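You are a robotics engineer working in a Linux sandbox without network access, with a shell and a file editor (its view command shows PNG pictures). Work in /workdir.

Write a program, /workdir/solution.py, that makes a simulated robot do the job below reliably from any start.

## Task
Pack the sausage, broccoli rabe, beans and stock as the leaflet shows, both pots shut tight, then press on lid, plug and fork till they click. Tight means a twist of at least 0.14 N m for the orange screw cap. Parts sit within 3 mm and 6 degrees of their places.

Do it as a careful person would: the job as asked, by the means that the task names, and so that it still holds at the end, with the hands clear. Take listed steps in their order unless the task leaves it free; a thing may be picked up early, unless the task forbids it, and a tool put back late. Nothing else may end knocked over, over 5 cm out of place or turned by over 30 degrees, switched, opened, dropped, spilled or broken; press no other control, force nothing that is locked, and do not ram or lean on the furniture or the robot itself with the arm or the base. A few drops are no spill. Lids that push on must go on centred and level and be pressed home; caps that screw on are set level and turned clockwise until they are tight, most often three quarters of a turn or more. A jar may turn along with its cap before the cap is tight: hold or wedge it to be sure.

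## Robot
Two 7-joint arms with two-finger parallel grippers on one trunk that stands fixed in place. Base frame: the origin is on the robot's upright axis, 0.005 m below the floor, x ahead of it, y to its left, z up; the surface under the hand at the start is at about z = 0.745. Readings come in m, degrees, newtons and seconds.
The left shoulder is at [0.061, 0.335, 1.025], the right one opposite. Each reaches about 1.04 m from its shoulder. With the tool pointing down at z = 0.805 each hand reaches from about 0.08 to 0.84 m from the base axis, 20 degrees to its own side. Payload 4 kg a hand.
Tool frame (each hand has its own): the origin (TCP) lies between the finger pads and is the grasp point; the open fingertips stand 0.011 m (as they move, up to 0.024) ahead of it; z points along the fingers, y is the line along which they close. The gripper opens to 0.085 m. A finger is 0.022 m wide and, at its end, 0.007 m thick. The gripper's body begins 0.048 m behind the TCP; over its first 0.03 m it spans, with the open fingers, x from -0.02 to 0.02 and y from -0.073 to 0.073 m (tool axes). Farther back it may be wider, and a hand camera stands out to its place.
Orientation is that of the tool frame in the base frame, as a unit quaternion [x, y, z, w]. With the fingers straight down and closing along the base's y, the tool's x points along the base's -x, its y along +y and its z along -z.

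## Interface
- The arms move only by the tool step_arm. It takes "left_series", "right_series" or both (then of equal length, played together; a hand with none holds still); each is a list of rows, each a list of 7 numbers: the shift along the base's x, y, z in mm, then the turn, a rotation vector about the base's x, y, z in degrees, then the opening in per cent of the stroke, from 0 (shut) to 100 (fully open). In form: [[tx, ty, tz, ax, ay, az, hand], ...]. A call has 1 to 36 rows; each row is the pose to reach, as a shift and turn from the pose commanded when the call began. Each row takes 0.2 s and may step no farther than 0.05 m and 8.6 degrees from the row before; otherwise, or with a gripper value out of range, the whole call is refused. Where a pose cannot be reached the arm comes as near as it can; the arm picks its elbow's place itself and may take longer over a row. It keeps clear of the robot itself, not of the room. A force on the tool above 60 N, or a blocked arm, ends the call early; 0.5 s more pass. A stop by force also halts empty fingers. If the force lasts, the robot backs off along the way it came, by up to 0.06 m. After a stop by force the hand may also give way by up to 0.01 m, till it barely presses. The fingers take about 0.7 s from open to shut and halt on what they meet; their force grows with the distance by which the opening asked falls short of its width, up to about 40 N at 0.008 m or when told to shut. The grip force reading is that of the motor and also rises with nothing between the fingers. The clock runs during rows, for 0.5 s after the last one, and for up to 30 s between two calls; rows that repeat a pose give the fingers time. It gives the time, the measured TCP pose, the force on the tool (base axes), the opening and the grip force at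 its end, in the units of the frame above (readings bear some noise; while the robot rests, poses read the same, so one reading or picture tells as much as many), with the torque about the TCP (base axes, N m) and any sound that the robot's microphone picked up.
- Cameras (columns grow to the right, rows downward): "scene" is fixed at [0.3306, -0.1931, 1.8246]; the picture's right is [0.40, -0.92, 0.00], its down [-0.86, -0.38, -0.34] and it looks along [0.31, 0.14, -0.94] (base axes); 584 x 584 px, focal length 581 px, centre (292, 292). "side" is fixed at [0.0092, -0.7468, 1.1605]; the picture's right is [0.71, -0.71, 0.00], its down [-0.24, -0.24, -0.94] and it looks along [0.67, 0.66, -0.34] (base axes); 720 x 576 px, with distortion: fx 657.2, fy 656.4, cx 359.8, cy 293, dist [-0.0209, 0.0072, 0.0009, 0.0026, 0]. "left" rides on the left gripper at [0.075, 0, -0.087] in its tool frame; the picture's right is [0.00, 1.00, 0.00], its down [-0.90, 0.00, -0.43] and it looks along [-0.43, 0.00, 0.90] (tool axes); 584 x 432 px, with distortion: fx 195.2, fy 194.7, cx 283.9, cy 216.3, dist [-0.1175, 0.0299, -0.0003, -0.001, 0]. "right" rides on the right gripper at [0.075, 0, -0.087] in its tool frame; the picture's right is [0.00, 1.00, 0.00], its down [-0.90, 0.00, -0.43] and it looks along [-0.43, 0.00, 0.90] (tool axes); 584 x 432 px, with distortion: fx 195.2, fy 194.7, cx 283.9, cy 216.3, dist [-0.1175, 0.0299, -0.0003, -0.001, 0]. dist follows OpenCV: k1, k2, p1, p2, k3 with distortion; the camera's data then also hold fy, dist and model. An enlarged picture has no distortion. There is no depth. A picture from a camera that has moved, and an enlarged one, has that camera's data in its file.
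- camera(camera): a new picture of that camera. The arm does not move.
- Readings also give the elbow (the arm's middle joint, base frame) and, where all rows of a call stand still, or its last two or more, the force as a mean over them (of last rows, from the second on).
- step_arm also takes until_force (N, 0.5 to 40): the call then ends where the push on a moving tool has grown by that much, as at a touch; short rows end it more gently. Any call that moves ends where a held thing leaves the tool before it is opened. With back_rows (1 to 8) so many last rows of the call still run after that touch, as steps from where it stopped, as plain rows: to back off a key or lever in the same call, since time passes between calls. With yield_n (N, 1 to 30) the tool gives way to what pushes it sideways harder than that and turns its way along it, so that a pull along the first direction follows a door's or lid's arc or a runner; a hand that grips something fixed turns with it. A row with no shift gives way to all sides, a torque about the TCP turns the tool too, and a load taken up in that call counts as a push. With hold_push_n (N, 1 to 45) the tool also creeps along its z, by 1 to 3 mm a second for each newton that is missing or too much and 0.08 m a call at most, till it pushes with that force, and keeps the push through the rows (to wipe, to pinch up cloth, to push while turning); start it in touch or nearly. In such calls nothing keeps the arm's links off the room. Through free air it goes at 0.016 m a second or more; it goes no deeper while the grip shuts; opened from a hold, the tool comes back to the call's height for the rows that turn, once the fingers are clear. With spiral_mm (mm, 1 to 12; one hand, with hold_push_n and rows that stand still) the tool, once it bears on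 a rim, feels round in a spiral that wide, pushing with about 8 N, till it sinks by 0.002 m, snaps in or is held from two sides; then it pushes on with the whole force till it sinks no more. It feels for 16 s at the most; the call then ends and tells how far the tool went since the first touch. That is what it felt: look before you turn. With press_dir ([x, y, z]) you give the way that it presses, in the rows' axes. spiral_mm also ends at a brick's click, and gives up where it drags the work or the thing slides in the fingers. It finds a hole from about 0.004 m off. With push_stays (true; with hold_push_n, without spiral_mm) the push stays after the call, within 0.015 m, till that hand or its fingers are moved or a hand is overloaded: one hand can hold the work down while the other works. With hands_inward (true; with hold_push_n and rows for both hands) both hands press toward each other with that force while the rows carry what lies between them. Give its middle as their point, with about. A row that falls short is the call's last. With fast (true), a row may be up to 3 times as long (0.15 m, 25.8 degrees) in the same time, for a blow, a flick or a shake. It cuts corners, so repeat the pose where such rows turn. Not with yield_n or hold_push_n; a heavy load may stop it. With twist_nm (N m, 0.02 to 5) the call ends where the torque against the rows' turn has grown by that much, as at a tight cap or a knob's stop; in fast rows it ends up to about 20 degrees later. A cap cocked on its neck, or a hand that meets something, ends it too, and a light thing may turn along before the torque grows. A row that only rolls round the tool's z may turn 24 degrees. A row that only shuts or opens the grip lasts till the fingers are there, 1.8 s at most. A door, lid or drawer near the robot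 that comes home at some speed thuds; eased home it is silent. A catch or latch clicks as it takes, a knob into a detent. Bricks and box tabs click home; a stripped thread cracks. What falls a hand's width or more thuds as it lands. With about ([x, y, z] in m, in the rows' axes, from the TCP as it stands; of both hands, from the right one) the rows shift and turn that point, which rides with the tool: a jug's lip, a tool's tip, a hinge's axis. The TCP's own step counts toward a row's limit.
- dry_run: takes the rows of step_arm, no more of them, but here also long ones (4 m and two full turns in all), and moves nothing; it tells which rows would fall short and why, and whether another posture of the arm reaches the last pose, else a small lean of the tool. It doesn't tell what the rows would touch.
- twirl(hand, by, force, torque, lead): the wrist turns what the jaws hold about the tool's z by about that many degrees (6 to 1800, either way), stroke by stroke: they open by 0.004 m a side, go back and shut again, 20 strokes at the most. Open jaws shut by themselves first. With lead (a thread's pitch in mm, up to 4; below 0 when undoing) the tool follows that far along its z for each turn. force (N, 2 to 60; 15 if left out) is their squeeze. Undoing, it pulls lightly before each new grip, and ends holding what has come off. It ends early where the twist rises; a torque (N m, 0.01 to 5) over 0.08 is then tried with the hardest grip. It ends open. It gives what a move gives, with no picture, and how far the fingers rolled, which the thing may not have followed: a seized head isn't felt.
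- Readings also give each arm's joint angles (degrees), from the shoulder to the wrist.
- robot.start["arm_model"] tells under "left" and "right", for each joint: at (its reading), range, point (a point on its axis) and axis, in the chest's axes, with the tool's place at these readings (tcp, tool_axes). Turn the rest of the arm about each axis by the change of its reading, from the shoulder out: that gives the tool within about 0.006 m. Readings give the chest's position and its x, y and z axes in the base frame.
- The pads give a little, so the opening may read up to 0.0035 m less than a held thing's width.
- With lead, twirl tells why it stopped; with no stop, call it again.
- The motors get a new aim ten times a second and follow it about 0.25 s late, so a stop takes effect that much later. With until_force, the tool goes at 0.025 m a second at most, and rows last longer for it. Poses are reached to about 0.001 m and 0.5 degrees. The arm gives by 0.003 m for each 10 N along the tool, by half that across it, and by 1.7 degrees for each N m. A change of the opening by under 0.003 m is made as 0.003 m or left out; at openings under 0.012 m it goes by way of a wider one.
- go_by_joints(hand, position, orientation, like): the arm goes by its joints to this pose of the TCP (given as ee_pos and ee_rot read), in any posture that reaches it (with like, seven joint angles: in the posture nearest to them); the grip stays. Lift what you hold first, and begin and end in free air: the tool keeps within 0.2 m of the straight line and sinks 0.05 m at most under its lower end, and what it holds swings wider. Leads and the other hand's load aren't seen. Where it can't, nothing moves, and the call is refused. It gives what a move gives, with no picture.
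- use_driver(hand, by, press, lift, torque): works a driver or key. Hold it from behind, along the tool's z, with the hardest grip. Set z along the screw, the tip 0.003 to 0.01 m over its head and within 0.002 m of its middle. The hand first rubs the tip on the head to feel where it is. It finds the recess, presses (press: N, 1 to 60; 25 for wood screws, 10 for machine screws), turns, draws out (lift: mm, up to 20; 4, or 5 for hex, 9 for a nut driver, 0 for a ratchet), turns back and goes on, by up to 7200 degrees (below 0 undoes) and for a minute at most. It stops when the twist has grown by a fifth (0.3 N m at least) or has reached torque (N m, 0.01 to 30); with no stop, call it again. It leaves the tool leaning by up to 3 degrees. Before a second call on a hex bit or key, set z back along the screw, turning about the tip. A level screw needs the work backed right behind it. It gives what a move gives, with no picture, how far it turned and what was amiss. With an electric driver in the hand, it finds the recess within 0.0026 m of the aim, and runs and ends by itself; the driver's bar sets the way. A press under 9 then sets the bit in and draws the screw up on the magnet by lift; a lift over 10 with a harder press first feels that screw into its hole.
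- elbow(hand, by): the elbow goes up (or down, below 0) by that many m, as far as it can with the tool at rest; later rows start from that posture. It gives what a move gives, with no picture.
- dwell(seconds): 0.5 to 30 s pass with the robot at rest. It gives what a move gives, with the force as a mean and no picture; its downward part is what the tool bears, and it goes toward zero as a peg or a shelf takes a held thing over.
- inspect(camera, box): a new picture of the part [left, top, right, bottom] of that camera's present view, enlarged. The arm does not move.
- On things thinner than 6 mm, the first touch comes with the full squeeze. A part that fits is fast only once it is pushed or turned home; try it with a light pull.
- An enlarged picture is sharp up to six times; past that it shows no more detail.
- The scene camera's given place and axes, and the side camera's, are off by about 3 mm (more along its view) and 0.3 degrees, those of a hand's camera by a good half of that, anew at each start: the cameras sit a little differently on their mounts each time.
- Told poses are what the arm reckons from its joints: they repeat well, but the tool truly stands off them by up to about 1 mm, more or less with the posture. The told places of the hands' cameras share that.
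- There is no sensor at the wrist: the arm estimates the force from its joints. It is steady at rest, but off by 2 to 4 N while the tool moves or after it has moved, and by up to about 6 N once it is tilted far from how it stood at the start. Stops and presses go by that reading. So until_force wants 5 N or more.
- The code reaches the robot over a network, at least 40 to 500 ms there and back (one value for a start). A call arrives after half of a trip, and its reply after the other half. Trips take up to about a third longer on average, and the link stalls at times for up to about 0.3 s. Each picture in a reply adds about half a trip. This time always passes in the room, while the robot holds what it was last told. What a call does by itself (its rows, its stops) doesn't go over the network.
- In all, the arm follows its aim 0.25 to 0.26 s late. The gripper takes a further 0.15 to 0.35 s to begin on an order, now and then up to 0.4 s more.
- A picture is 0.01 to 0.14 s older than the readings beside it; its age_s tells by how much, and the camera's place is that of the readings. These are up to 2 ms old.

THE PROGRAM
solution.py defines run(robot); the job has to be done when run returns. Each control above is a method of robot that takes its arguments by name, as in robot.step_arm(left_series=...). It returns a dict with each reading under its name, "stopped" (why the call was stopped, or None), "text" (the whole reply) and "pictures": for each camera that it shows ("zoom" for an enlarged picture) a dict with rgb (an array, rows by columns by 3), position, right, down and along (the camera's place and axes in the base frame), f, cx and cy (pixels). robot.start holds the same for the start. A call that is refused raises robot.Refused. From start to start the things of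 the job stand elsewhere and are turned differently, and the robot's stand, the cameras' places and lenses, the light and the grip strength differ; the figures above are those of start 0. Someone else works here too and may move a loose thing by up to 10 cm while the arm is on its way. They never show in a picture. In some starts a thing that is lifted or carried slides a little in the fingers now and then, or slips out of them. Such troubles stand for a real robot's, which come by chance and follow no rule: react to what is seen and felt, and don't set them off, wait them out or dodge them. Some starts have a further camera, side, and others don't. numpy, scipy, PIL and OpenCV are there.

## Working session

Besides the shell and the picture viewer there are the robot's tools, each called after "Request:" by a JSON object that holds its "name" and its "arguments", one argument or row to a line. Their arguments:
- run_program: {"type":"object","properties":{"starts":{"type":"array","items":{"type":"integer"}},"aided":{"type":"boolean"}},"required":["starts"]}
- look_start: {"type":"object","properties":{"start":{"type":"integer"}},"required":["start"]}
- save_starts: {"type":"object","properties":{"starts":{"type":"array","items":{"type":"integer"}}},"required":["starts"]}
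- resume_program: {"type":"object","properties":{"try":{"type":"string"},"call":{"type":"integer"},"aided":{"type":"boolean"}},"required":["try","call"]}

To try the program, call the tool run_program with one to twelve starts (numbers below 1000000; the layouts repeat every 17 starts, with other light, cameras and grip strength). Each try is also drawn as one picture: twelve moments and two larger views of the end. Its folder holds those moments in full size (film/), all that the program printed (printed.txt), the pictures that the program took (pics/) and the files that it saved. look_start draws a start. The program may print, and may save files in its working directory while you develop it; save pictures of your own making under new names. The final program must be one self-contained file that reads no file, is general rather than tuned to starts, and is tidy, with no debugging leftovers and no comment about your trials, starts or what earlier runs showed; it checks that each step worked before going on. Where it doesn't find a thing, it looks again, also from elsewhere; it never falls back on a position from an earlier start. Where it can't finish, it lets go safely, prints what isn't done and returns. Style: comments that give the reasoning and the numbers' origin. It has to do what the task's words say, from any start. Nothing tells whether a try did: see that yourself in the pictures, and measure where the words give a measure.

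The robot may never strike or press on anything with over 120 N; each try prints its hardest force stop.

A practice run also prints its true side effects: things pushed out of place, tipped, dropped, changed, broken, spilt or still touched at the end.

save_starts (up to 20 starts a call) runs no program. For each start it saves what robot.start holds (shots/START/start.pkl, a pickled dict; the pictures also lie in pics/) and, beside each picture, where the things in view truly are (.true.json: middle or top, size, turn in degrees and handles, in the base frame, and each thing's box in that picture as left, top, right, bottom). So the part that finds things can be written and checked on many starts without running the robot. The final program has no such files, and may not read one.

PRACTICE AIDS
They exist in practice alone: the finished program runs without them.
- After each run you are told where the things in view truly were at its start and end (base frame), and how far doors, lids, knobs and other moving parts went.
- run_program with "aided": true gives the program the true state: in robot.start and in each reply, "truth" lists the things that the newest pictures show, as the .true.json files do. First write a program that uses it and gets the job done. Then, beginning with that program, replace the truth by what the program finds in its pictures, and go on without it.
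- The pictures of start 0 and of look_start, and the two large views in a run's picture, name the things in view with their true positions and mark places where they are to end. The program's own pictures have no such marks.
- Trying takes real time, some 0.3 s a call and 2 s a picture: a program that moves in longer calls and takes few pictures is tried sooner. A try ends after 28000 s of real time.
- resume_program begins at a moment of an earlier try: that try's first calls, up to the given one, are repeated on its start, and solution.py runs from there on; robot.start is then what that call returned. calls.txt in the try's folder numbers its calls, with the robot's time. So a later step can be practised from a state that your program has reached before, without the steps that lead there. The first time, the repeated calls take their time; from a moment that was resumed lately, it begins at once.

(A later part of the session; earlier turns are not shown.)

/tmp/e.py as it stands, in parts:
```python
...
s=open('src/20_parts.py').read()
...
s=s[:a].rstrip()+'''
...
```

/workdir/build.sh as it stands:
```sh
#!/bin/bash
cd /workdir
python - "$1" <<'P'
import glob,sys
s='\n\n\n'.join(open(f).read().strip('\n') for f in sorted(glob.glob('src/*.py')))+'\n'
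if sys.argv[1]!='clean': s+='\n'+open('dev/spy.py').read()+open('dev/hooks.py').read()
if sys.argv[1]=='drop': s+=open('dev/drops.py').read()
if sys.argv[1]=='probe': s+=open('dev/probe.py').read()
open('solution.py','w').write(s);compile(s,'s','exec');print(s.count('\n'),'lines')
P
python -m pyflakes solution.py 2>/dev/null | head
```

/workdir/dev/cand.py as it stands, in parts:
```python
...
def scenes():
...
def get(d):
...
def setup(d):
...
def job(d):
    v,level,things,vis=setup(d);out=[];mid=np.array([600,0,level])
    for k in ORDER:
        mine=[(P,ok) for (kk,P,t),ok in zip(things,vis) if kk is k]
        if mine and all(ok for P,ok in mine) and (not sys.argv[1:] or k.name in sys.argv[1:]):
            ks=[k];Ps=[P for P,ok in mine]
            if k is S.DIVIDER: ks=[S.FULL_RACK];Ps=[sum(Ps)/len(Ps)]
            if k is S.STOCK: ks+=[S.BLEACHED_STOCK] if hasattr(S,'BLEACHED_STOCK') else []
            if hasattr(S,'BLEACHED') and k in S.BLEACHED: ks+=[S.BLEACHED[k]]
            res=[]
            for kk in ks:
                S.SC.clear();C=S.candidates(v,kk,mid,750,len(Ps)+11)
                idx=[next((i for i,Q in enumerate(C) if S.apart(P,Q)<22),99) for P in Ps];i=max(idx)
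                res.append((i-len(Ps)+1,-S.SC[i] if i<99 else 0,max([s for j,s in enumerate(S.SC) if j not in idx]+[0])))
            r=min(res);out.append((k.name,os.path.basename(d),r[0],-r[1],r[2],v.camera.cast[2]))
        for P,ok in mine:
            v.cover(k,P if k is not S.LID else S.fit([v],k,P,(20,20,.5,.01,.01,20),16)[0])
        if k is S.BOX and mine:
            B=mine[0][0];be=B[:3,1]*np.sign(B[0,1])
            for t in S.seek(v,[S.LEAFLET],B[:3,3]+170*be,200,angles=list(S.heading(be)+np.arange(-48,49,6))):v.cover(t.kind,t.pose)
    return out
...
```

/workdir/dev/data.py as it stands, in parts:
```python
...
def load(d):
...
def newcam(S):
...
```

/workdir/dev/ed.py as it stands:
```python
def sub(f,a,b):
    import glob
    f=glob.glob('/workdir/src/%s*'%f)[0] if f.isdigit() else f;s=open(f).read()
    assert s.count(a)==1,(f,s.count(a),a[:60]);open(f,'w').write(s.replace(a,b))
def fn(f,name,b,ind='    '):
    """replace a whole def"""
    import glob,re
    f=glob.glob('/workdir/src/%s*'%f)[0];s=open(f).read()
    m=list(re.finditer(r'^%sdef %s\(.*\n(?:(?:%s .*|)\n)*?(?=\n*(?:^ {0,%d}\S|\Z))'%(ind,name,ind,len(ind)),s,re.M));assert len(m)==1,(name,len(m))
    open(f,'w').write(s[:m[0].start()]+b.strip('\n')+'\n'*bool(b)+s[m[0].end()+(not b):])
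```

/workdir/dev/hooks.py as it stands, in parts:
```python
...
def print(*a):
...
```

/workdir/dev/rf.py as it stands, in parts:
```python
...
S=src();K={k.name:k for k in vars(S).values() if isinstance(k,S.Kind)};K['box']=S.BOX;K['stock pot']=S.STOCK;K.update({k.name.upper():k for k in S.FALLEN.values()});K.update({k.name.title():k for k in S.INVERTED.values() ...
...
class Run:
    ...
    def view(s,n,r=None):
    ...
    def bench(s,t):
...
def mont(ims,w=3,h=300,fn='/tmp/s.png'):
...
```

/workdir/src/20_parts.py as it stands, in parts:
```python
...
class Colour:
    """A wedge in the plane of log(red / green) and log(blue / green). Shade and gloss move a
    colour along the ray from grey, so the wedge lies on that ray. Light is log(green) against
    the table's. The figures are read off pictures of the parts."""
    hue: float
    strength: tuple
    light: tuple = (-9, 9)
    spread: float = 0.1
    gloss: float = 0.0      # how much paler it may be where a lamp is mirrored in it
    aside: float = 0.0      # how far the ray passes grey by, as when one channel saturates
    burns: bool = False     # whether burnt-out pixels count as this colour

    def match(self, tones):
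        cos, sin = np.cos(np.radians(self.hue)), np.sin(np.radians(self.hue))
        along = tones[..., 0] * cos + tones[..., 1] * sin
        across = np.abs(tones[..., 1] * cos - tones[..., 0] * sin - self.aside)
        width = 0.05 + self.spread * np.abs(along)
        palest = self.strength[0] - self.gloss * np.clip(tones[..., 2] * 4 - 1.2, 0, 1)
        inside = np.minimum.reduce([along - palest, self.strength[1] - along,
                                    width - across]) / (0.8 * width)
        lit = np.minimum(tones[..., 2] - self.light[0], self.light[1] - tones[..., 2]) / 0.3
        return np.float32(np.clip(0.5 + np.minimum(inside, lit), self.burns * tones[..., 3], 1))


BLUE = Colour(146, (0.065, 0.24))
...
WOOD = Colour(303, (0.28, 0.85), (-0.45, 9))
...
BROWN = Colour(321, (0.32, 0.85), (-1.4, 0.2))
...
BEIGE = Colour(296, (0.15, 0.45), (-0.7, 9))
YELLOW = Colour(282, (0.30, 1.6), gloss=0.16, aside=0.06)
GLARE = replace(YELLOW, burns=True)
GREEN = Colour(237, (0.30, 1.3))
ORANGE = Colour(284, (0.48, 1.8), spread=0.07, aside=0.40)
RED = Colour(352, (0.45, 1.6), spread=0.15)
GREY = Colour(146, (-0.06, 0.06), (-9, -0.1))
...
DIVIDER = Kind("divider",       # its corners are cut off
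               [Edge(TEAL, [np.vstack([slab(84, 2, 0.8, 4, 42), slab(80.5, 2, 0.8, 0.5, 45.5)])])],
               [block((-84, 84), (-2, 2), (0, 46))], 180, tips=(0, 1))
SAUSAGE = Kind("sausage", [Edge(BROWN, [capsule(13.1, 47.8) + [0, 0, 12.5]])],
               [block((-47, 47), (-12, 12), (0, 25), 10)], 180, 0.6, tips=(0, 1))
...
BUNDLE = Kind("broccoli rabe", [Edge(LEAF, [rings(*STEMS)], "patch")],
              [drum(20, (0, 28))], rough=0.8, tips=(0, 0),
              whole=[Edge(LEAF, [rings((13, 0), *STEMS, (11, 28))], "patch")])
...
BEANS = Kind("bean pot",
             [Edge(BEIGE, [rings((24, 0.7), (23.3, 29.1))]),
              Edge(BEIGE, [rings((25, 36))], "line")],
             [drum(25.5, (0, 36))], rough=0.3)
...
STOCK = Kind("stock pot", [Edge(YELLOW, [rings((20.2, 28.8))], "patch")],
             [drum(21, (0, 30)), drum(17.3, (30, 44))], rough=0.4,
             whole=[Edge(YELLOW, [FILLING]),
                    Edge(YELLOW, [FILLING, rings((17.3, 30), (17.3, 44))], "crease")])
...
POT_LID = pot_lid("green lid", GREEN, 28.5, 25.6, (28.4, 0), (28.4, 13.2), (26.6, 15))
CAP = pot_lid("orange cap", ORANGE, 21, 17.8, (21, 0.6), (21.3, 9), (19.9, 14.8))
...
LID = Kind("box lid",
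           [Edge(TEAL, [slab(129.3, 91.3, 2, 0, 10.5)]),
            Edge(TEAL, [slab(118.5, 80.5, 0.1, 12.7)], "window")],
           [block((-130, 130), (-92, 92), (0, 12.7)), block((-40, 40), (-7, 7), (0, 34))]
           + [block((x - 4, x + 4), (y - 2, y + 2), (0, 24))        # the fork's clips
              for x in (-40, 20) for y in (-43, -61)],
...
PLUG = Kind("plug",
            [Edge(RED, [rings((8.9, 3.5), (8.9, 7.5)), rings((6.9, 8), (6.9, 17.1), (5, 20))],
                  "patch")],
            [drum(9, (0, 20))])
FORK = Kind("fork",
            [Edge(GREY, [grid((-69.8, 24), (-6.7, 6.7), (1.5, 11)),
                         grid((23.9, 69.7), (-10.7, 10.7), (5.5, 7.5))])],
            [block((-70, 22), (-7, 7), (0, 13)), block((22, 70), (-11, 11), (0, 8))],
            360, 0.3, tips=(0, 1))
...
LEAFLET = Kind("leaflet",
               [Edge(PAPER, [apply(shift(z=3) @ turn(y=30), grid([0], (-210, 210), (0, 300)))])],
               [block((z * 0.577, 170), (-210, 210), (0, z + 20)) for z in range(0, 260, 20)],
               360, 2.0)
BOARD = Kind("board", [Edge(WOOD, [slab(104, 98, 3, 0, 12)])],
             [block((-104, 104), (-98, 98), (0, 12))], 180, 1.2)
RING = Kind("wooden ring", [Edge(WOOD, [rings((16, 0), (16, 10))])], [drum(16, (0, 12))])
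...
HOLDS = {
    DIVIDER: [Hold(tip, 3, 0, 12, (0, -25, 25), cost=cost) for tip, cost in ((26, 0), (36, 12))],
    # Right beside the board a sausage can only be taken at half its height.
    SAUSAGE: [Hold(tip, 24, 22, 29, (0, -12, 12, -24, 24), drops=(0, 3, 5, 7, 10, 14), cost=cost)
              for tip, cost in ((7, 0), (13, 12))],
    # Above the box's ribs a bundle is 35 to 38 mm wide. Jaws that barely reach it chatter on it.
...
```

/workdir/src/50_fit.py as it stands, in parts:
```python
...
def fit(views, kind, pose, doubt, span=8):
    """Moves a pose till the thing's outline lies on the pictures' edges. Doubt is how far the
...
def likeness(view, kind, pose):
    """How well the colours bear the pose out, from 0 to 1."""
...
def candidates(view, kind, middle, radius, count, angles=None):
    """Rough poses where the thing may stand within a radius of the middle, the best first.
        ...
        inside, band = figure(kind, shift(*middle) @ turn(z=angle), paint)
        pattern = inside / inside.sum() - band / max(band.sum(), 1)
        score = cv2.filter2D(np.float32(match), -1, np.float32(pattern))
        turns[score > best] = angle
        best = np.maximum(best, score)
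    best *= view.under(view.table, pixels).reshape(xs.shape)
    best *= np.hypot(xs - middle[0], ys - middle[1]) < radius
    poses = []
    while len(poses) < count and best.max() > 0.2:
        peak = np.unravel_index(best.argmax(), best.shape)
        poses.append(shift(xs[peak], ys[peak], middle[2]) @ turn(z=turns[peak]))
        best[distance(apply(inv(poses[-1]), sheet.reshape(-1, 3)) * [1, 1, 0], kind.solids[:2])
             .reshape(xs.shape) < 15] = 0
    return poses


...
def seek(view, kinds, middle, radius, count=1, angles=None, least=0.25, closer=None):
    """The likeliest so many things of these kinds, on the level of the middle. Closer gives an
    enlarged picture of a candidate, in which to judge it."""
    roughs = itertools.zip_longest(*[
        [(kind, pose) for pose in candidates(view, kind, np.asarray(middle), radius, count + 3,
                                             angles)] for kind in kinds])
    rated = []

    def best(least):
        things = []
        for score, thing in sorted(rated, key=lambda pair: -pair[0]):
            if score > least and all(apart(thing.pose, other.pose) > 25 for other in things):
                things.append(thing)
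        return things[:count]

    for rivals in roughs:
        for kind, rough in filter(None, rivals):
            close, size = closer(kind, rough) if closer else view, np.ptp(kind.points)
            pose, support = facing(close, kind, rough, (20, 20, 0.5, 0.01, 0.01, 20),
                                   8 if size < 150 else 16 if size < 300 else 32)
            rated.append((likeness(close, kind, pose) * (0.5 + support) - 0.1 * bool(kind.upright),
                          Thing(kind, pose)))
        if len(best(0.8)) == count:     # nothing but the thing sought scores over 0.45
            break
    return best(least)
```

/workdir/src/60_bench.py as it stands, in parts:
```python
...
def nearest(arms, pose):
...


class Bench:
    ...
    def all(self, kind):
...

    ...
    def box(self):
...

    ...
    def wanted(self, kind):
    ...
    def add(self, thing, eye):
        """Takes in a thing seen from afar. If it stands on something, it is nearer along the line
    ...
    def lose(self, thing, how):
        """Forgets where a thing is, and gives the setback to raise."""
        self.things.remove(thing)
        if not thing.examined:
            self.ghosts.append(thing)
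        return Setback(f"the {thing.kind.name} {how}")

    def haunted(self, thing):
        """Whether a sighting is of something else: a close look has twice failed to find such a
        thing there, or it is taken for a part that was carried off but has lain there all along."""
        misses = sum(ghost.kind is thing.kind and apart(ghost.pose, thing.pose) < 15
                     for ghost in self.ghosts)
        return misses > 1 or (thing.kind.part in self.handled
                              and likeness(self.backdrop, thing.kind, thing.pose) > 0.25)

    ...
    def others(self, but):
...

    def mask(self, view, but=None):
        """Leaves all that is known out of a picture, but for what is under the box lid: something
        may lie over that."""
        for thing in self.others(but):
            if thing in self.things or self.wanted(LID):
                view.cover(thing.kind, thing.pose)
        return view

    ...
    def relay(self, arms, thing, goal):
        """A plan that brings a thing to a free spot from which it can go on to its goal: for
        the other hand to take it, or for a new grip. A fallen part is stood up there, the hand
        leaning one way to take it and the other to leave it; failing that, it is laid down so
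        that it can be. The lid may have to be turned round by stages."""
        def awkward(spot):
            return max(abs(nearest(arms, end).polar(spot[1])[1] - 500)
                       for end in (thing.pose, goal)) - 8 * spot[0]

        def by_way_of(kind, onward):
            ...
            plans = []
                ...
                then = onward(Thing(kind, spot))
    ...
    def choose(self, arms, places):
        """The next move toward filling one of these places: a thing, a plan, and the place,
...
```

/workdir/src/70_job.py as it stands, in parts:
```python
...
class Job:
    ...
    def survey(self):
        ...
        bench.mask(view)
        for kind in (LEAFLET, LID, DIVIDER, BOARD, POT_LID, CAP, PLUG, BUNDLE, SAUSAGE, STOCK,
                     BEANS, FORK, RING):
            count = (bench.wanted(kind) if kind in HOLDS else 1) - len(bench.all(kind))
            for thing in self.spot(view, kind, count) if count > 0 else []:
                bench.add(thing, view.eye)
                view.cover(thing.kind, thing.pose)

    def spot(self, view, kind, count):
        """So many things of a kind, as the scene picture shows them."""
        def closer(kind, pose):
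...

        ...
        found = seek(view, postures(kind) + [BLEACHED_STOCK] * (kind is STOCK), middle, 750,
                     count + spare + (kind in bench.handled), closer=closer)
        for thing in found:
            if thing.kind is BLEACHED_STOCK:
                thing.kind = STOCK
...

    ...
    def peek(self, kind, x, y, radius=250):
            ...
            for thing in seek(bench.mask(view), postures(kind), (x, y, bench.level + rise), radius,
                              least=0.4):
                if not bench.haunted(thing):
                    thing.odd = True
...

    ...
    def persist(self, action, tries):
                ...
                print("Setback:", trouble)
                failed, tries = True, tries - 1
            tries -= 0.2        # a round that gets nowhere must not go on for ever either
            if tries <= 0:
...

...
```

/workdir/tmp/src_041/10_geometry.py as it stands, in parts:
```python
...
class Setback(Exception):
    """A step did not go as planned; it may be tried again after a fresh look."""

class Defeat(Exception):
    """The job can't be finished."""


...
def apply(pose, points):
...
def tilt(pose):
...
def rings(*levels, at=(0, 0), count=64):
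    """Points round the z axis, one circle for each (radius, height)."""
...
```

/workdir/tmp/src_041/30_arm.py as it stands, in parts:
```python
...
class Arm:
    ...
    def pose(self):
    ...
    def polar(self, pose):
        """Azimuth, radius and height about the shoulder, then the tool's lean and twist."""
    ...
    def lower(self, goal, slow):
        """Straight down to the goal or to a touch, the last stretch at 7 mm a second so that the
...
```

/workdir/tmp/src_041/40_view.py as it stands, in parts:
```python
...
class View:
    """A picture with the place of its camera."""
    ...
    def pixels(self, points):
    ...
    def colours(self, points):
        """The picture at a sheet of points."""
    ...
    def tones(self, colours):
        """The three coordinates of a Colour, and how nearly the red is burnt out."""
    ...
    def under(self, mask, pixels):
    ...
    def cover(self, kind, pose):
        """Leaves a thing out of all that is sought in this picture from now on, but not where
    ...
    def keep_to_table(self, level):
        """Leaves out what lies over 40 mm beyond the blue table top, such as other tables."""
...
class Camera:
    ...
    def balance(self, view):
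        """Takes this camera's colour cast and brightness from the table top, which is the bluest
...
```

```bash
cd /workdir/dev && cat > _t.py <<'E'
import re,glob,collections,numpy as np
T=collections.defaultdict(list);F=collections.defaultdict(list)
for d in glob.glob('/workdir/runs/0[34][0-6]_*'):
    if '041' in d:continue
    best={};tag=''
    for l in open(d+'/log.txt'):
        if l.endswith(' survey\n') or l.endswith(' peek\n') or ' examine ' in l: tag=l.split()[1]
        m=re.match(r' *(\d+) +fit rate (.*) #(\d+) like (\S+) sup (\S+) score (\S+) err \[(.*)\] yaw',l)
        if m and tag=='survey':
            e=np.hypot(*[float(x) for x in m[7].split(',')][:2]);k=m[2].lower();r=(float(m[6]),float(m[4]),float(m[5]),m[2][:2],d[14:].replace('_start','/'),m[3])
            if e<12: key=(k,m[1]);best[key]=max(best.get(key,r),r)
            elif e>60:F[k].append(r)
    for (k,t),r in best.items():T[k].append(r)
for k in T:
    print(k,len(T[k]),'true low:',sorted(T[k])[:4]);print('   false',len(F[k]),np.percentile([f[0] for f in F[k]] or [0],[50,90,99]).round(2),np.percentile([f[2] for f in F[k]] or [0],[50,90,99]).round(2))
E
python _t.py | sed "s/'//g; s/, / /g"; cat > _t2.py <<'E'
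from cand import *
ims=[]
for d,ks in (('runs/041_start342',(S.CAP,S.BEANS,S.FORK)),('runs/041_start348',(S.CAP,)),('shots/5016',(S.CAP,)),('shots/5116',(S.FORK,)),('shots/5092',(S.DIVIDER,)),('runs/040_start332',(S.STOCK,))):
    v,level,things,vis=setup('/workdir/'+d)
    for k in ks:
        P=[P for kk,P,t in things if kk is k][0];x,y=v.pixels(S.apply(P,[[0,0,k.height*.7]]))[0].round().astype(int)
        im=np.pad(v.picture['rgb'],((50,50),(50,50),(0,0)))[y:y+100,x:x+100];ims.append(cv2.resize(im,(250,250),interpolation=cv2.INTER_CUBIC))
        c=v.rgb[y-2:y+3,x-2:x+3].reshape(-1,3).mean(0);print(d,k.name,c,np.round(v.tones(c),2).tolist())
mont(ims,4,250)
E
python _t2.py
```

```text
box 470 true low: [(0.41 0.57 0.22 bo 032/304 551) (0.41 0.57 0.22 bo 032/304 581) (0.41 0.57 0.22 bo 032/304 611) (0.41 0.57 0.23 bo 032/304 641)]
   false 116 [0.13 0.2  0.73] [0.11 0.24 0.55]
box lid 144 true low: [(0.81 0.84 0.46 bo 033/2 157) (0.82 0.84 0.48 bo 033/2 28) (0.82 0.84 0.48 bo 036/2 28) (0.85 0.86 0.49 bo 033/2 247)]
   false 2 [0.7  0.83 0.86] [0.61 0.7  0.72]
green lid 87 true low: [(0.95 0.86 0.59 gr 032/303 34) (0.96 0.94 0.52 gr 033/15 35) (0.97 0.94 0.52 gr 036/15 35) (0.99 0.91 0.59 gr 036/12 432)]
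   false 0 [0. 0. 0.] [0. 0. 0.]
orange cap 96 true low: [(0.14 0.14 0.54 or 031/7 416) (0.15 0.14 0.54 or 031/7 406) (0.17 0.17 0.56 or 031/7 334) (0.18 0.17 0.56 or 031/7 344)]
   false 17 [0.   0.24 0.4 ] [0.05 0.61 0.85]
plug 89 true low: [(1.02 0.89 0.64 pl 033/2 248) (1.08 0.9 0.7 PL 035/324 40) (1.17 0.9 0.81 PL 033/5 219) (1.18 0.91 0.79 PL 030/1 38)]
   false 0 [0. 0. 0.] [0. 0. 0.]
broccoli rabe 104 true low: [(0.62 0.48 0.79 BR 031/10 218) (0.69 0.5 0.9 BR 031/10 300) (0.7 0.5 0.89 BR 031/10 267) (0.7 0.5 0.89 BR 031/10 498)]
   false 16 [0. 0. 0.] [0. 0. 0.]
sausage 89 true low: [(0.59 0.41 0.95 sa 030/3 128) (0.61 0.43 0.93 sa 030/3 210) (0.72 0.51 0.92 sa 030/7 130) (0.77 0.54 0.93 sa 034/313 110)]
   false 72 [0.34 0.42 0.44] [0.43 0.65 0.72]
stock pot 88 true low: [(0.5 0.61 0.33 ST 031/3 603) (0.51 0.62 0.33 ST 031/3 622) (0.53 0.58 0.41 ST 031/3 697) (0.57 0.59 0.47 ST 031/3 643)]
   false 457 [0.2  0.34 0.44] [0.23 0.41 0.66]
bean pot 85 true low: [(0.57 0.62 0.43 BE 034/322 56) (0.57 0.62 0.43 BE 035/322 51) (0.67 0.77 0.37 BE 034/317 48) (0.7 0.69 0.52 BE 030/1 51)]
   false 150 [0.24 0.49 0.58] [0.18 0.49 0.81]
fork 87 true low: [(0.77 0.73 0.55 fo 033/12 53) (0.77 0.73 0.55 fo 036/12 54) (0.81 0.69 0.67 FO 032/308 51) (0.81 0.74 0.6 fo 035/325 51)]
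   false 9 [0.19 0.23 0.26] [0.37 0.38 0.4 ]
divider 2 true low: [(0.63 0.74 0.36 DI 040/333 259) (0.98 0.66 0.99 di 040/333 237)]
   false 4 [0.16 0.2  0.2 ] [0.08 0.12 0.13]
runs/041_start342 orange cap [254.8 174.7  88.8] [0.27, -0.54, 0.08, 1.0]
runs/041_start342 bean pot [236.6 211.2 154.9] [0.02, -0.2, 0.26, 0.11]
runs/041_start342 fork [116.1 107.7  99.2] [-0.02, 0.02, -0.38, 0.0]
runs/041_start348 orange cap [253.7 150.2  79.8] [0.44, -0.54, 0.11, 1.0]
shots/5016 orange cap [237.2 137.2  76.3] [0.43, -0.49, 0.12, 0.15]
shots/5116 fork [84.1 86.7 90.7] [-0.07, 0.05, -0.31, 0.0]
shots/5092 divider [94.1 99.1 83. ] [-0.07, -0.13, 0.03, 0.0]
runs/040_start332 stock pot [229.3 223.  192.3] [-0.02, -0.06, 0.73, 0.0]
```

View /tmp/s.png

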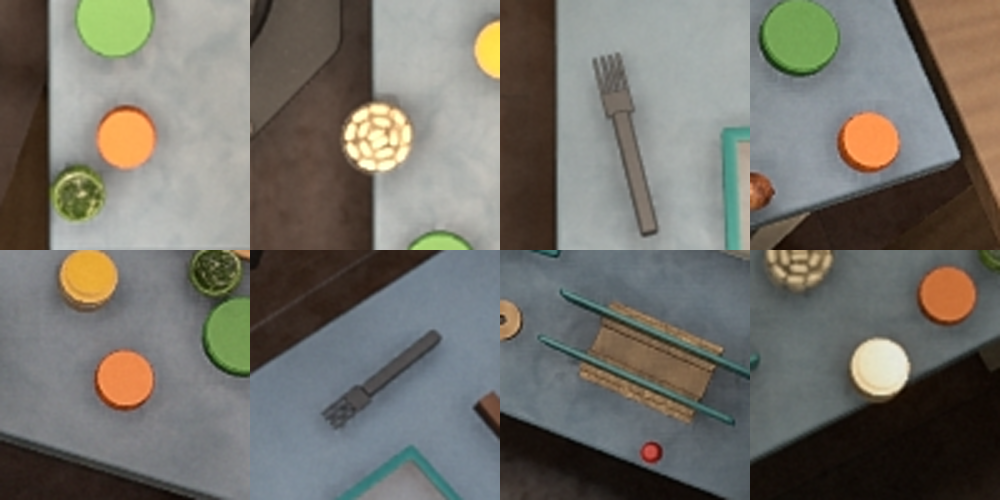

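```bash
cd /workdir/dev && grep "rate" ../runs/041_start342/log.txt | awk '$1<70' | grep -i "fork\|orange" | cut -c14-80; grep "rate" ../runs/041_start348/log.txt | awk '$1<90' | grep -i "orange" | cut -c14-80; cat > _t2.py <<'E'
from cand import *
import matplotlib;matplotlib.use('Agg');import matplotlib.pyplot as plt
D={}
for d in scenes():
    v,level,things,vis=setup(d)
    for (k,P,t),ok in zip(things,vis):
        if ok and k in(S.CAP,S.BEANS,S.FORK,S.STOCK,S.SAUSAGE,S.PLUG,S.POT_LID):
            r={S.CAP:12,S.BEANS:18,S.STOCK:12,S.POT_LID:15}.get(k,2);h={S.BEANS:28,S.STOCK:29}.get(k,k.height)
            Q=S.fit([v],k,P,(10,10,.5,.01,.01,5),8)[0]
            c=v.colours(S.apply(Q,S.rings((r,h),(r/2,h),count=12))[None])[0];T=v.tones(c);D.setdefault(k.name,[]).append([*np.median(T,0),np.median(c[:,0]),k.edges[0].colour.match(T).mean()])
pickle.dump(D,open('/tmp/tones.pkl','wb'))
E
python -c "import matplotlib" 2>&1 | tail -1; sed -i '/matplotlib/d' _t2.py; OMP_NUM_THREADS=1 python _t2.py; cat > tones.py <<'E'
from rf import *
D=pickle.load(open('/tmp/tones.pkl','rb'))
X,Y=np.meshgrid(np.linspace(-.6,1.2,900),np.linspace(.2,-1.2,700));T=np.dstack([X,Y,0*X-.15,0*X]);im=np.full((700,900,3),255,np.uint8)
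for n in 'BLUE WOOD BROWN BEIGE YELLOW GREEN ORANGE RED GREY'.split():
    m=np.uint8(getattr(S,n).match(T)>.5);c=cv2.findContours(m,0,1)[0];cv2.drawContours(im,c,-1,(0,0,0));cv2.putText(im,n,tuple(int(x) for x in c[0][len(c[0])//2,0]),0,.5,(0,0,0))
for (k,A),col in zip(sorted(D.items()),[(160,130,60),(90,90,90),(0,160,0),(255,110,0),(255,0,0),(120,40,0),(200,200,0)]):
    for a in A:cv2.circle(im,(int((a[0]+.6)*500),int((.2-a[1])*500)),2 if a[4]<225 else 5,col,-1 if a[4]<225 else 1)
cv2.imwrite('/tmp/s.png',im[...,::-1])
E
python tones.py
```

```text
 rate orange cap #43 like 0.32 sup 0.24 score 0.24 
 rate ORANGE CAP #44 like 0.57 sup 0.42 score 0.52 
 rate orange cap #45 like 0.26 sup 0.19 score 0.18 
 rate ORANGE CAP #46 like 0.24 sup 0.4 score 0.21 
 rate ORANGE CAP #47 like 0.32 sup 0.49 score 0.32 
 rate ORANGE CAP #48 like 0.16 sup 0.42 score 0.15 
 rate fork #74 like 0.83 sup 0.88 score 1.15 
 rate FORK #75 like 0.68 sup 0.56 score 0.72 
 rate orange cap #36 like 0.5 sup 0.91 score 0.71 
 rate ORANGE CAP #37 like 0.44 sup 0.54 score 0.46 
 rate orange cap #38 like 0.32 sup 0.25 score 0.24 
 rate ORANGE CAP #39 like 0.29 sup 0.39 score 0.26 
 rate orange cap #40 like 0.23 sup 0.19 score 0.16 
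 rate ORANGE CAP #41 like 0.34 sup 0.46 score 0.33 
 rate ORANGE CAP #42 like 0.22 sup 0.54 score 0.23 
ModuleNotFoundError: No module named 'matplotlib'
```

View /tmp/s.png

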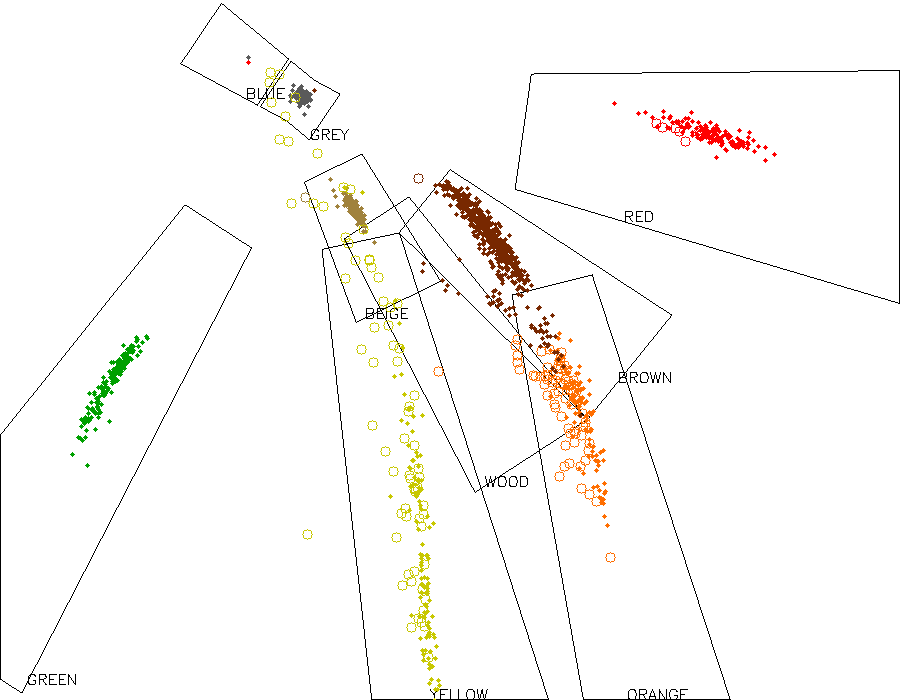

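```bash
cd /workdir/dev && grep "rate bean" ../runs/041_start342/log.txt | awk '$1>984 && $1<1000' | sort -k12 -n | tail -2 | cut -c1-80; grep -n "\.mask(" ../src/*.py | cut -c1-150; cat > _t.py <<'E'
import re,glob,collections,numpy as np
T=collections.defaultdict(list);F=collections.defaultdict(list)
for d in glob.glob('/workdir/runs/0[34][0-6]_*'):
    if '041' in d:continue
    best={};bf={};tag=''
    for l in open(d+'/log.txt'):
        if l.endswith(' survey\n') or l.endswith(' peek\n') or ' examine ' in l: tag=l.split()[1]
        m=re.match(r' *(\d+) +fit rate (.*) #(\d+) like (\S+) sup (\S+) score (\S+) err \[(.*)\] yaw',l)
        if m and tag=='peek':
            e=np.hypot(*[float(x) for x in m[7].split(',')][:2]);k=m[2].lower();r=float(m[6]);key=(k,m[3])
            if e<30: best[key]=max(best.get(key,r),r)
            elif e>70:bf[key]=max(bf.get(key,r),r)
    for (k,t),r in best.items():T[k].append(r)
    for (k,t),r in bf.items():F[k].append(r)
for k in T: print(k,len(T[k]),'true',np.percentile(T[k],[0,25,50]).round(2),'false',len(F[k]),np.percentile(F[k] or [0],[50,75,90,100]).round(2))
E
python _t.py
```

```text
  999     fit rate bean pot #694 like 0.38 sup 0.15 score 0.25 
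  999     fit rate bean pot #706 like 0.41 sup 0.84 score 0.55 
../src/70_job.py:124:        bench.mask(view)
../src/70_job.py:135:            return bench.mask(self.enlarge(kind, pose))
../src/70_job.py:177:            for thing in seek(bench.mask(view), postures(kind), (x, y, bench.level + rise), radius,
../src/70_job.py:230:                view = bench.mask(self.look_at(arm, RACK, rack.pose, 50))
broccoli rabe 54 true [0.39 0.89 1.12] false 15 [0. 0. 0. 0.]
orange cap 18 true [0.31 0.62 0.85] false 9 [0. 0. 0. 0.]
box lid 8 true [0.4  0.5  0.59] false 0 [0. 0. 0. 0.]
plug 8 true [0.87 0.98 1.04] false 0 [0. 0. 0. 0.]
fork 8 true [0.61 0.84 1.02] false 1 [0.18 0.18 0.18 0.18]
green lid 11 true [0.6  0.99 1.05] false 2 [0.94 0.95 0.95 0.95]
divider 10 true [0.58 0.64 0.7 ] false 9 [0.28 0.31 0.41 0.45]
sausage 17 true [0.38 0.49 0.73] false 0 [0. 0. 0. 0.]
bean pot 13 true [0.31 0.68 0.72] false 26 [0.32 0.46 0.48 0.55]
stock pot 10 true [0.63 0.67 0.85] false 100 [0.17 0.27 0.31 0.42]
```

```bash
cd /workdir/dev && cat > _e.py <<'E'
from ed import *
sub('20','''    burns: bool = False     # whether burnt-out pixels count as this colour
''','''    redder: float = 0.0     # how much redder it may be than it shows where the red is burnt out
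    burns: bool = False     # whether all such pixels count as this colour
''')
sub('20','''        across = np.abs(tones[..., 1] * cos - tones[..., 0] * sin - self.aside)
''','''        across = tones[..., 1] * cos - tones[..., 0] * sin - self.aside
        across = np.abs(across + np.clip(-across, 0, self.redder * tones[..., 3]))
''')
sub('20','ORANGE = Colour(284, (0.48, 1.8), spread=0.07, aside=0.40)','ORANGE = Colour(284, (0.48, 1.8), spread=0.08, aside=0.38, redder=0.13)')
sub('50','best.max() > 0.2:','best.max() > 0.12:')
sub('50','''    roughs = itertools.zip_longest(*[
        [(kind, pose) for pose in candidates(view, kind, np.asarray(middle), radius, count + 3,
                                             angles)] for kind in kinds])
''','''    most = count + (7 if closer else 3)
    roughs = itertools.zip_longest(*[
        [(kind, pose) for pose in candidates(view, kind, np.asarray(middle), radius, most, angles)]
        for kind in kinds])
''')
sub('50','nothing but the thing sought scores over 0.45','nothing but the thing sought scores over 0.6')
sub('60','''    def mask(self, view, but=None):''','''    def mask(self, view):''')
sub('60','''        for thing in self.others(but):
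            if thing in self.things or''','''        for thing in self.others(None):
            if thing in self.things or''')
sub('60','''    def haunted(self, thing):''','''    def proof(self, kind):
        """The score that a sighting needs: more for each one that a close look has refuted."""
        return min(0.25 + 0.1 * sum(ghost.kind.part is kind.part for ghost in self.ghosts), 0.52)

    def haunted(self, thing):''')
sub('60','''        return Setback(f"the {thing.kind.name} {how}")''','''        return Miss(f"the {thing.kind.name} {how}")''')
sub('10','''class Defeat(''','''class Miss(Setback):
    """A thing is not where it was thought to be. That does no harm, so it may happen oftener."""


class Defeat(''')
sub('70','''                failed, tries = True, tries - 1
''','''                failed, tries = True, tries - (0.3 if isinstance(trouble, Miss) else 1)
''')
sub('70','''        for kind in (LEAFLET, LID, DIVIDER, BOARD, POT_LID, CAP, PLUG, BUNDLE, SAUSAGE, STOCK,
                     BEANS, FORK, RING):
            count = (bench.wanted(kind) if kind in HOLDS else 1) - len(bench.all(kind))
            for thing in self.spot(view, kind, count) if count > 0 else []:
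                bench.add(thing, view.eye)
                view.cover(thing.kind, thing.pose)

    def spot(self, view, kind, count):
''','''        # A poor match for one small part may be another, so it waits till the good ones are in.
        small = (POT_LID, CAP, PLUG, BUNDLE, SAUSAGE, STOCK, BEANS, FORK, RING)
        for kinds, least in (((LEAFLET, LID, DIVIDER, BOARD), 0), (small, 0.6), (small, 0)):
            for kind in kinds:
                count = (bench.wanted(kind) if kind in HOLDS else 1) - len(bench.all(kind))
                for thing in self.spot(view, kind, count, least) if count > 0 else []:
                    bench.add(thing, view.eye)
                    view.cover(thing.kind, thing.pose)

    def spot(self, view, kind, count, least=0):
''')
sub('70','''                     count + spare + (kind in bench.handled), closer=closer)
''','''                     count + spare + (kind in bench.handled),
                     least=max(least, bench.proof(kind)), closer=closer)
''')
sub('70','''                              least=0.4):
                if not bench.haunted''','''                              least=max(0.4, bench.proof(kind))):
                if not bench.haunted''')
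sub('60','''        that it can be. The lid may have to be turned round by stages."""
        def awkward(spot):
            return max(abs(nearest(arms, end).polar(spot[1])[1] - 500)
                       for end in (thing.pose, goal)) - 8 * spot[0]
''','''        that it can be. The lid may have to be turned round by stages. A good spot is at half an
        arm's length, with room round it, and well in from the table's edge."""
        def awkward(spot):
            (room, pose), view = spot, self.overview
            inside = view.under(view.table, view.pixels(apply(pose, rings((200, 0))))).mean()
            return max(abs(nearest(arms, end).polar(pose)[1] - 500)
                       for end in (thing.pose, goal)) - 8 * room - 600 * inside
''')
E
python _e.py; cat > _t.py <<'E'
from cand import *
for d in 'runs/041_start342 shots/5092 runs/041_start348 shots/5016 shots/5070 runs/036_start7 runs/040_start330 runs/027_start207 runs/040_start332'.split():
    print(d,[(a[0],a[2],round(float(a[3]),2),round(float(a[4]),2)) for a in job('/workdir/'+d)])
E
OMP_NUM_THREADS=1 python _t.py divider "orange cap" sausage "stock pot"; cat > _t2.py <<'E'
from rf import *
import time
for run,t in(('041_start341',1089),('041_start346',880),('041_start339',380),('041_start340',440),('041_start341',300),('041_start350',560)):
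    R=Run(run);L=[l for l in open(R.d+'/log.txt')];i=next(i for i,l in enumerate(L) if 'set_down' in l and int(l.split()[0])>=t);l=[l for l in L[:i] if '=====' in l][-1];t=int(l.split()[0])-1
    b,arms=R.bench(t);b.overview.keep_to_table(b.level)
    st=next(s for s in S.STEPS if any(p not in b.packed for p in s));t0=time.time();th,p,pl=b.choose(arms,[p for p in st if p not in b.packed])
    print(l[:120].strip());print('   ',th.kind.name,th.pose[:2,3],p.arm.side,round(p.cost),p.goal[:3,3],'tilt',round(S.tilt(p.goal)),'box',b.box.pose[:2,3],round(time.time()-t0))
E
OMP_NUM_THREADS=1 python _t2.py
```

```text
runs/041_start342 [('divider', 2, 0.2, 0.26), ('orange cap', 2, 0.24, 0.36), ('sausage', 0, 0.57, 0.34), ('stock pot', 0, 0.82, 0.46)]
shots/5092 [('divider', 0, 0.16, 0.0), ('orange cap', 0, 0.61, 0.25), ('stock pot', 0, 0.9, 0.17)]
runs/041_start348 [('divider', 0, 0.43, 0.25), ('orange cap', 0, 0.68, 0.26), ('sausage', 0, 0.66, 0.36), ('stock pot', 0, 0.93, 0.39)]
shots/5016 [('orange cap', 0, 0.57, 0.14), ('stock pot', 0, 0.93, 0.29)]
shots/5070 [('orange cap', 0, 0.67, 0.26), ('sausage', 0, 0.75, 0.4)]
runs/036_start7 [('divider', 1, 0.23, 0.24), ('orange cap', 0, 0.86, 0.27), ('sausage', 0, 0.72, 0.38), ('stock pot', 0, 0.91, 0.44)]
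runs/040_start330 [('divider', 1, 0.23, 0.25), ('orange cap', 0, 0.87, 0.27), ('sausage', 0, 0.73, 0.39), ('stock pot', 0, 0.89, 0.43)]
runs/027_start207 [('divider', 0, 0.44, 0.25), ('orange cap', 0, 0.75, 0.27), ('sausage', 97, 0.0, 0.66), ('stock pot', 0, 0.93, 0.45)]
runs/040_start332 [('divider', 0, 0.34, 0.23), ('orange cap', 0, 0.67, 0.5), ('sausage', 0, 0.7, 0.36), ('stock pot', 99, 0.0, 0.46)]
1106 pick ===== PLUG left cost 14.43 [-6.9, 405.4, 773.5, -0.0, -0.0, -17.5] [-34.2, 492.7, 773.5, -0.0, -0.0, 9.8]
    plug [469.8 278. ] left 16 [600.  325.  747.5] tilt 0 box [745.6  83.6] 4
965 pick ===== PLUG right cost 29.36 [65.4, 610.8, 769.4, 0.0, -0.0, -6.9] [42.5, 562.7, 770.5, -0.0, -0.0, 16.0]
    plug [314.4 225.3] right 29 [475.   50.  743.7] tilt 0 box [574.4 216.9] 5
412 pick ===== broccoli rabe right cost 15.04 [17.2, 828.0, 783.2, -1.7, -30.0, -3.3] [33.3, 458.1, 783.2, -2.3, -29.9
    broccoli rabe [858.7 -83.4] right 15 [550.   50.  742.8] tilt 0 box [652.1 157.3] 2
453 pick ===== broccoli rabe right cost 20.22 [-8.6, 716.2, 776.4, 0.0, -1.2, 2.0] [0.5, 534.9, 784.1, -0.1, -20.0, -0
    broccoli rabe [ 760.1 -435.8] right 20 [ 650.  -300.   743.8] tilt 0 box [695.  -78.3] 2
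467 pick ===== broccoli rabe right cost 9.45 [16.4, 561.3, 786.4, -0.0, -0.0, -3.0] [44.3, 579.9, 785.5, -0.0, 0.0, -1
    broccoli rabe [ 598.6 -171.9] right 10 [575.   25.  747.5] tilt 0 box [745.5  85.1] 4
755 pick ===== broccoli rabe right cost 17.31 [-6.7, 690.0, 785.3, 17.6, 0.0, 0.1] [29.0, 474.5, 781.8, -0.0, -0.0, 0.
    broccoli rabe [ 746.7 -398.8] right 18 [625.    0.  743.8] tilt 0 box [761.4  25. ] 5
```

```bash
cd /workdir/dev && python - <<'E'
import pickle,numpy as np
np.set_printoptions(precision=2,suppress=True)
A=np.array(pickle.load(open('/tmp/tones.pkl','rb'))['stock pot']);print(A[A[:,5]<.75])
E
```

```text
[[  0.03  -0.11   0.74   0.68 245.16   0.27]
 [ -0.06  -0.     0.75   1.   254.67   0.  ]
 [ -0.06   0.04   0.59   1.   254.54   0.  ]
 [ -0.04   0.05   0.53   1.   254.75   0.  ]
 [ -0.01   0.     0.73   1.   254.71   0.  ]
 [  0.05  -0.21   0.6    0.71 245.65   0.68]
 [  0.02  -0.87   0.33   1.   254.86   0.  ]
 [ -0.04  -0.08   0.71   1.   254.54   0.02]
 [ -0.03  -0.03   0.74   0.   228.79   0.  ]
 [ -0.02  -0.08   0.74   0.52 242.86   0.08]
 [ -0.06   0.06   0.61   1.   254.6    0.  ]
 [ -0.02  -0.21   0.42   1.   254.75   0.04]
 [  0.03  -0.21   0.67   0.   234.54   0.39]]
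```

```bash
cd /workdir/dev && cat > _e.py <<'E'
from ed import *
sub('20','''    burns: bool = False     # whether all such pixels count as this colour
''','')
sub('20','self.burns * tones[..., 3], 1))','0, 1))')
sub('20','gloss=0.16, aside=0.06)','gloss=0.16, aside=0.06, redder=0.13)')
sub('20','GLARE = replace(YELLOW, burns=True)','GLARE = Colour(285, (-0.15, 0.4), (0.35, 9), spread=0.5, aside=-0.03)')
sub('20','aside=0.38, redder=0.13','aside=0.38, redder=0.18')
E
python _e.py; sed -i 's/if k is S.BOX and mine:/if k is S.BOX and mine and not os.environ.get("FAST"):/' cand.py; FAST=1 OMP_NUM_THREADS=1 timeout 570 python cand.py "orange cap" "stock pot"; cat > _t.py <<'E'
from cand import *
for d in scenes():
    v,level,things,vis=setup(d)
    for (k,P,t),ok in zip(things,vis):
        if ok and k is S.STOCK:
            r=[]
            for kk in (k,S.BLEACHED_STOCK):
                Q,s=S.fit([v],kk,P,(20,20,.5,.01,.01,20),8);r.append(round(float(S.likeness(v,kk,Q)*(.5+s)),2))
            if r[0]<.9:print(r,end=' ')
E
python _t.py
```

```text
orange cap 173 score p0/5/50 [0.57, 0.63, 0.72] rank>0: 0 
stock pot 181 score p0/5/50 [0.51, 0.81, 0.91] rank>0: 0 
[0.24, 1.32] [0.32, 1.14] [0.88, 0.0] [0.0, 1.33] [0.77, 0.35] [0.0, 1.28] [0.63, 1.27] [0.0, 1.2] [0.75, 1.31] [0.77, 1.31] [0.73, 1.04] [0.83, -0.0] [0.04, 1.36] [0.86, 0.96] [0.69, 1.26] [0.79, 0.01] [0.01, 1.33] [0.03, 1.4] [0.87, 0.95] [0.16, 1.32] [0.0, 1.39] [0.24, 0.51] [0.86, 0.98] [0.85, 0.33] [0.72, 0.01] [0.87, -0.0] [0.48, 1.34] 
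```

```bash
cd /workdir/dev && cat > _t.py <<'E'
from cand import *
A=[]
for d in sorted(glob.glob('/workdir/shots/5???'))+sorted(glob.glob('/workdir/runs/04[01]_*')):
    for side in('left','right'):
        im=cv2.imread(d+'/pics/000_%s.png'%side)[...,::-1].copy();c=newcam(S)
        p=dict(rgb=im,f=200,cx=0,cy=0);v=S.View(c,p,np.eye(4),[]);c.balance(v)
        g=np.float32(im[...,1]);m=S.BLUE.match(v.tones(cv2.blur(v.rgb,(7,7))))>.8
        noise=np.median(np.abs(g-cv2.blur(g,(5,5)))[m])*1.48 if m.any() else 0
        b=cv2.GaussianBlur(g,(0,0),2);sh=np.percentile(np.hypot(*np.gradient(g)),99.5)/np.percentile(np.hypot(*np.gradient(b)),99.5)
        A.append((os.path.basename(d).replace('_start','/')+side[0],*c.cast,noise,sh,(im[...,0]>250).mean()*100))
for i,n in enumerate('r b light noise sharp burnt'.split(),1):
    s=sorted(A,key=lambda a:a[i]);print(n,' '.join('%s:%.2f'%(a[0],a[i]) for a in s[:4]),'| med %.2f |'%s[len(s)//2][i],' '.join('%s:%.2f'%(a[0],a[i]) for a in s[-6:]))
E
python _t.py
```

```text
r 041/342l:-0.06 5004l:-0.05 5004r:-0.03 5092l:-0.03 | med 0.04 | 5011l:0.14 040/327r:0.19 5114l:0.20 5053r:0.21 5002r:0.22 5087r:0.22
b 5053r:-0.23 040/327r:-0.22 5087r:-0.20 5002r:-0.20 | med -0.06 | 5058l:0.01 5009l:0.01 5091l:0.01 5041l:0.02 5041r:0.02 041/349l:0.02
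light 5087r:3.78 040/327r:3.88 5053r:4.11 5002r:4.18 | med 4.86 | 5088l:5.16 5016r:5.16 5070l:5.16 041/350l:5.18 5113r:5.22 5037l:5.51
noise 041/349l:0.77 5035r:0.83 5043r:0.83 5073r:0.83 | med 1.54 | 5063r:2.78 041/345r:2.78 5008r:2.84 040/327r:2.90 040/333r:2.90 5100l:2.96
sharp 041/339r:1.68 5059l:1.72 5101r:1.73 5102r:1.75 | med 2.24 | 041/343l:2.86 040/338l:2.89 5072l:2.91 5111l:2.95 5056l:2.98 5035l:3.04
burnt 5000r:0.00 5001l:0.00 5002l:0.00 5003l:0.00 | med 0.00 | 5070l:5.57 5088l:6.54 5045l:6.82 5048r:7.30 5074r:8.25 5037l:24.61
```

```bash
cd /workdir && ./build.sh dev; rm -rf tmp/src_042; cp -r src tmp/src_042; cd dev; python - <<'E'
from rf import *
mont([cv2.imread('/workdir/shots/%s/pics/000_%s.png'%a)[...,::-1] for a in ((5037,'left'),(5113,'right'),(5070,'left'))],3,260)
E
```

```text
2562 lines
```

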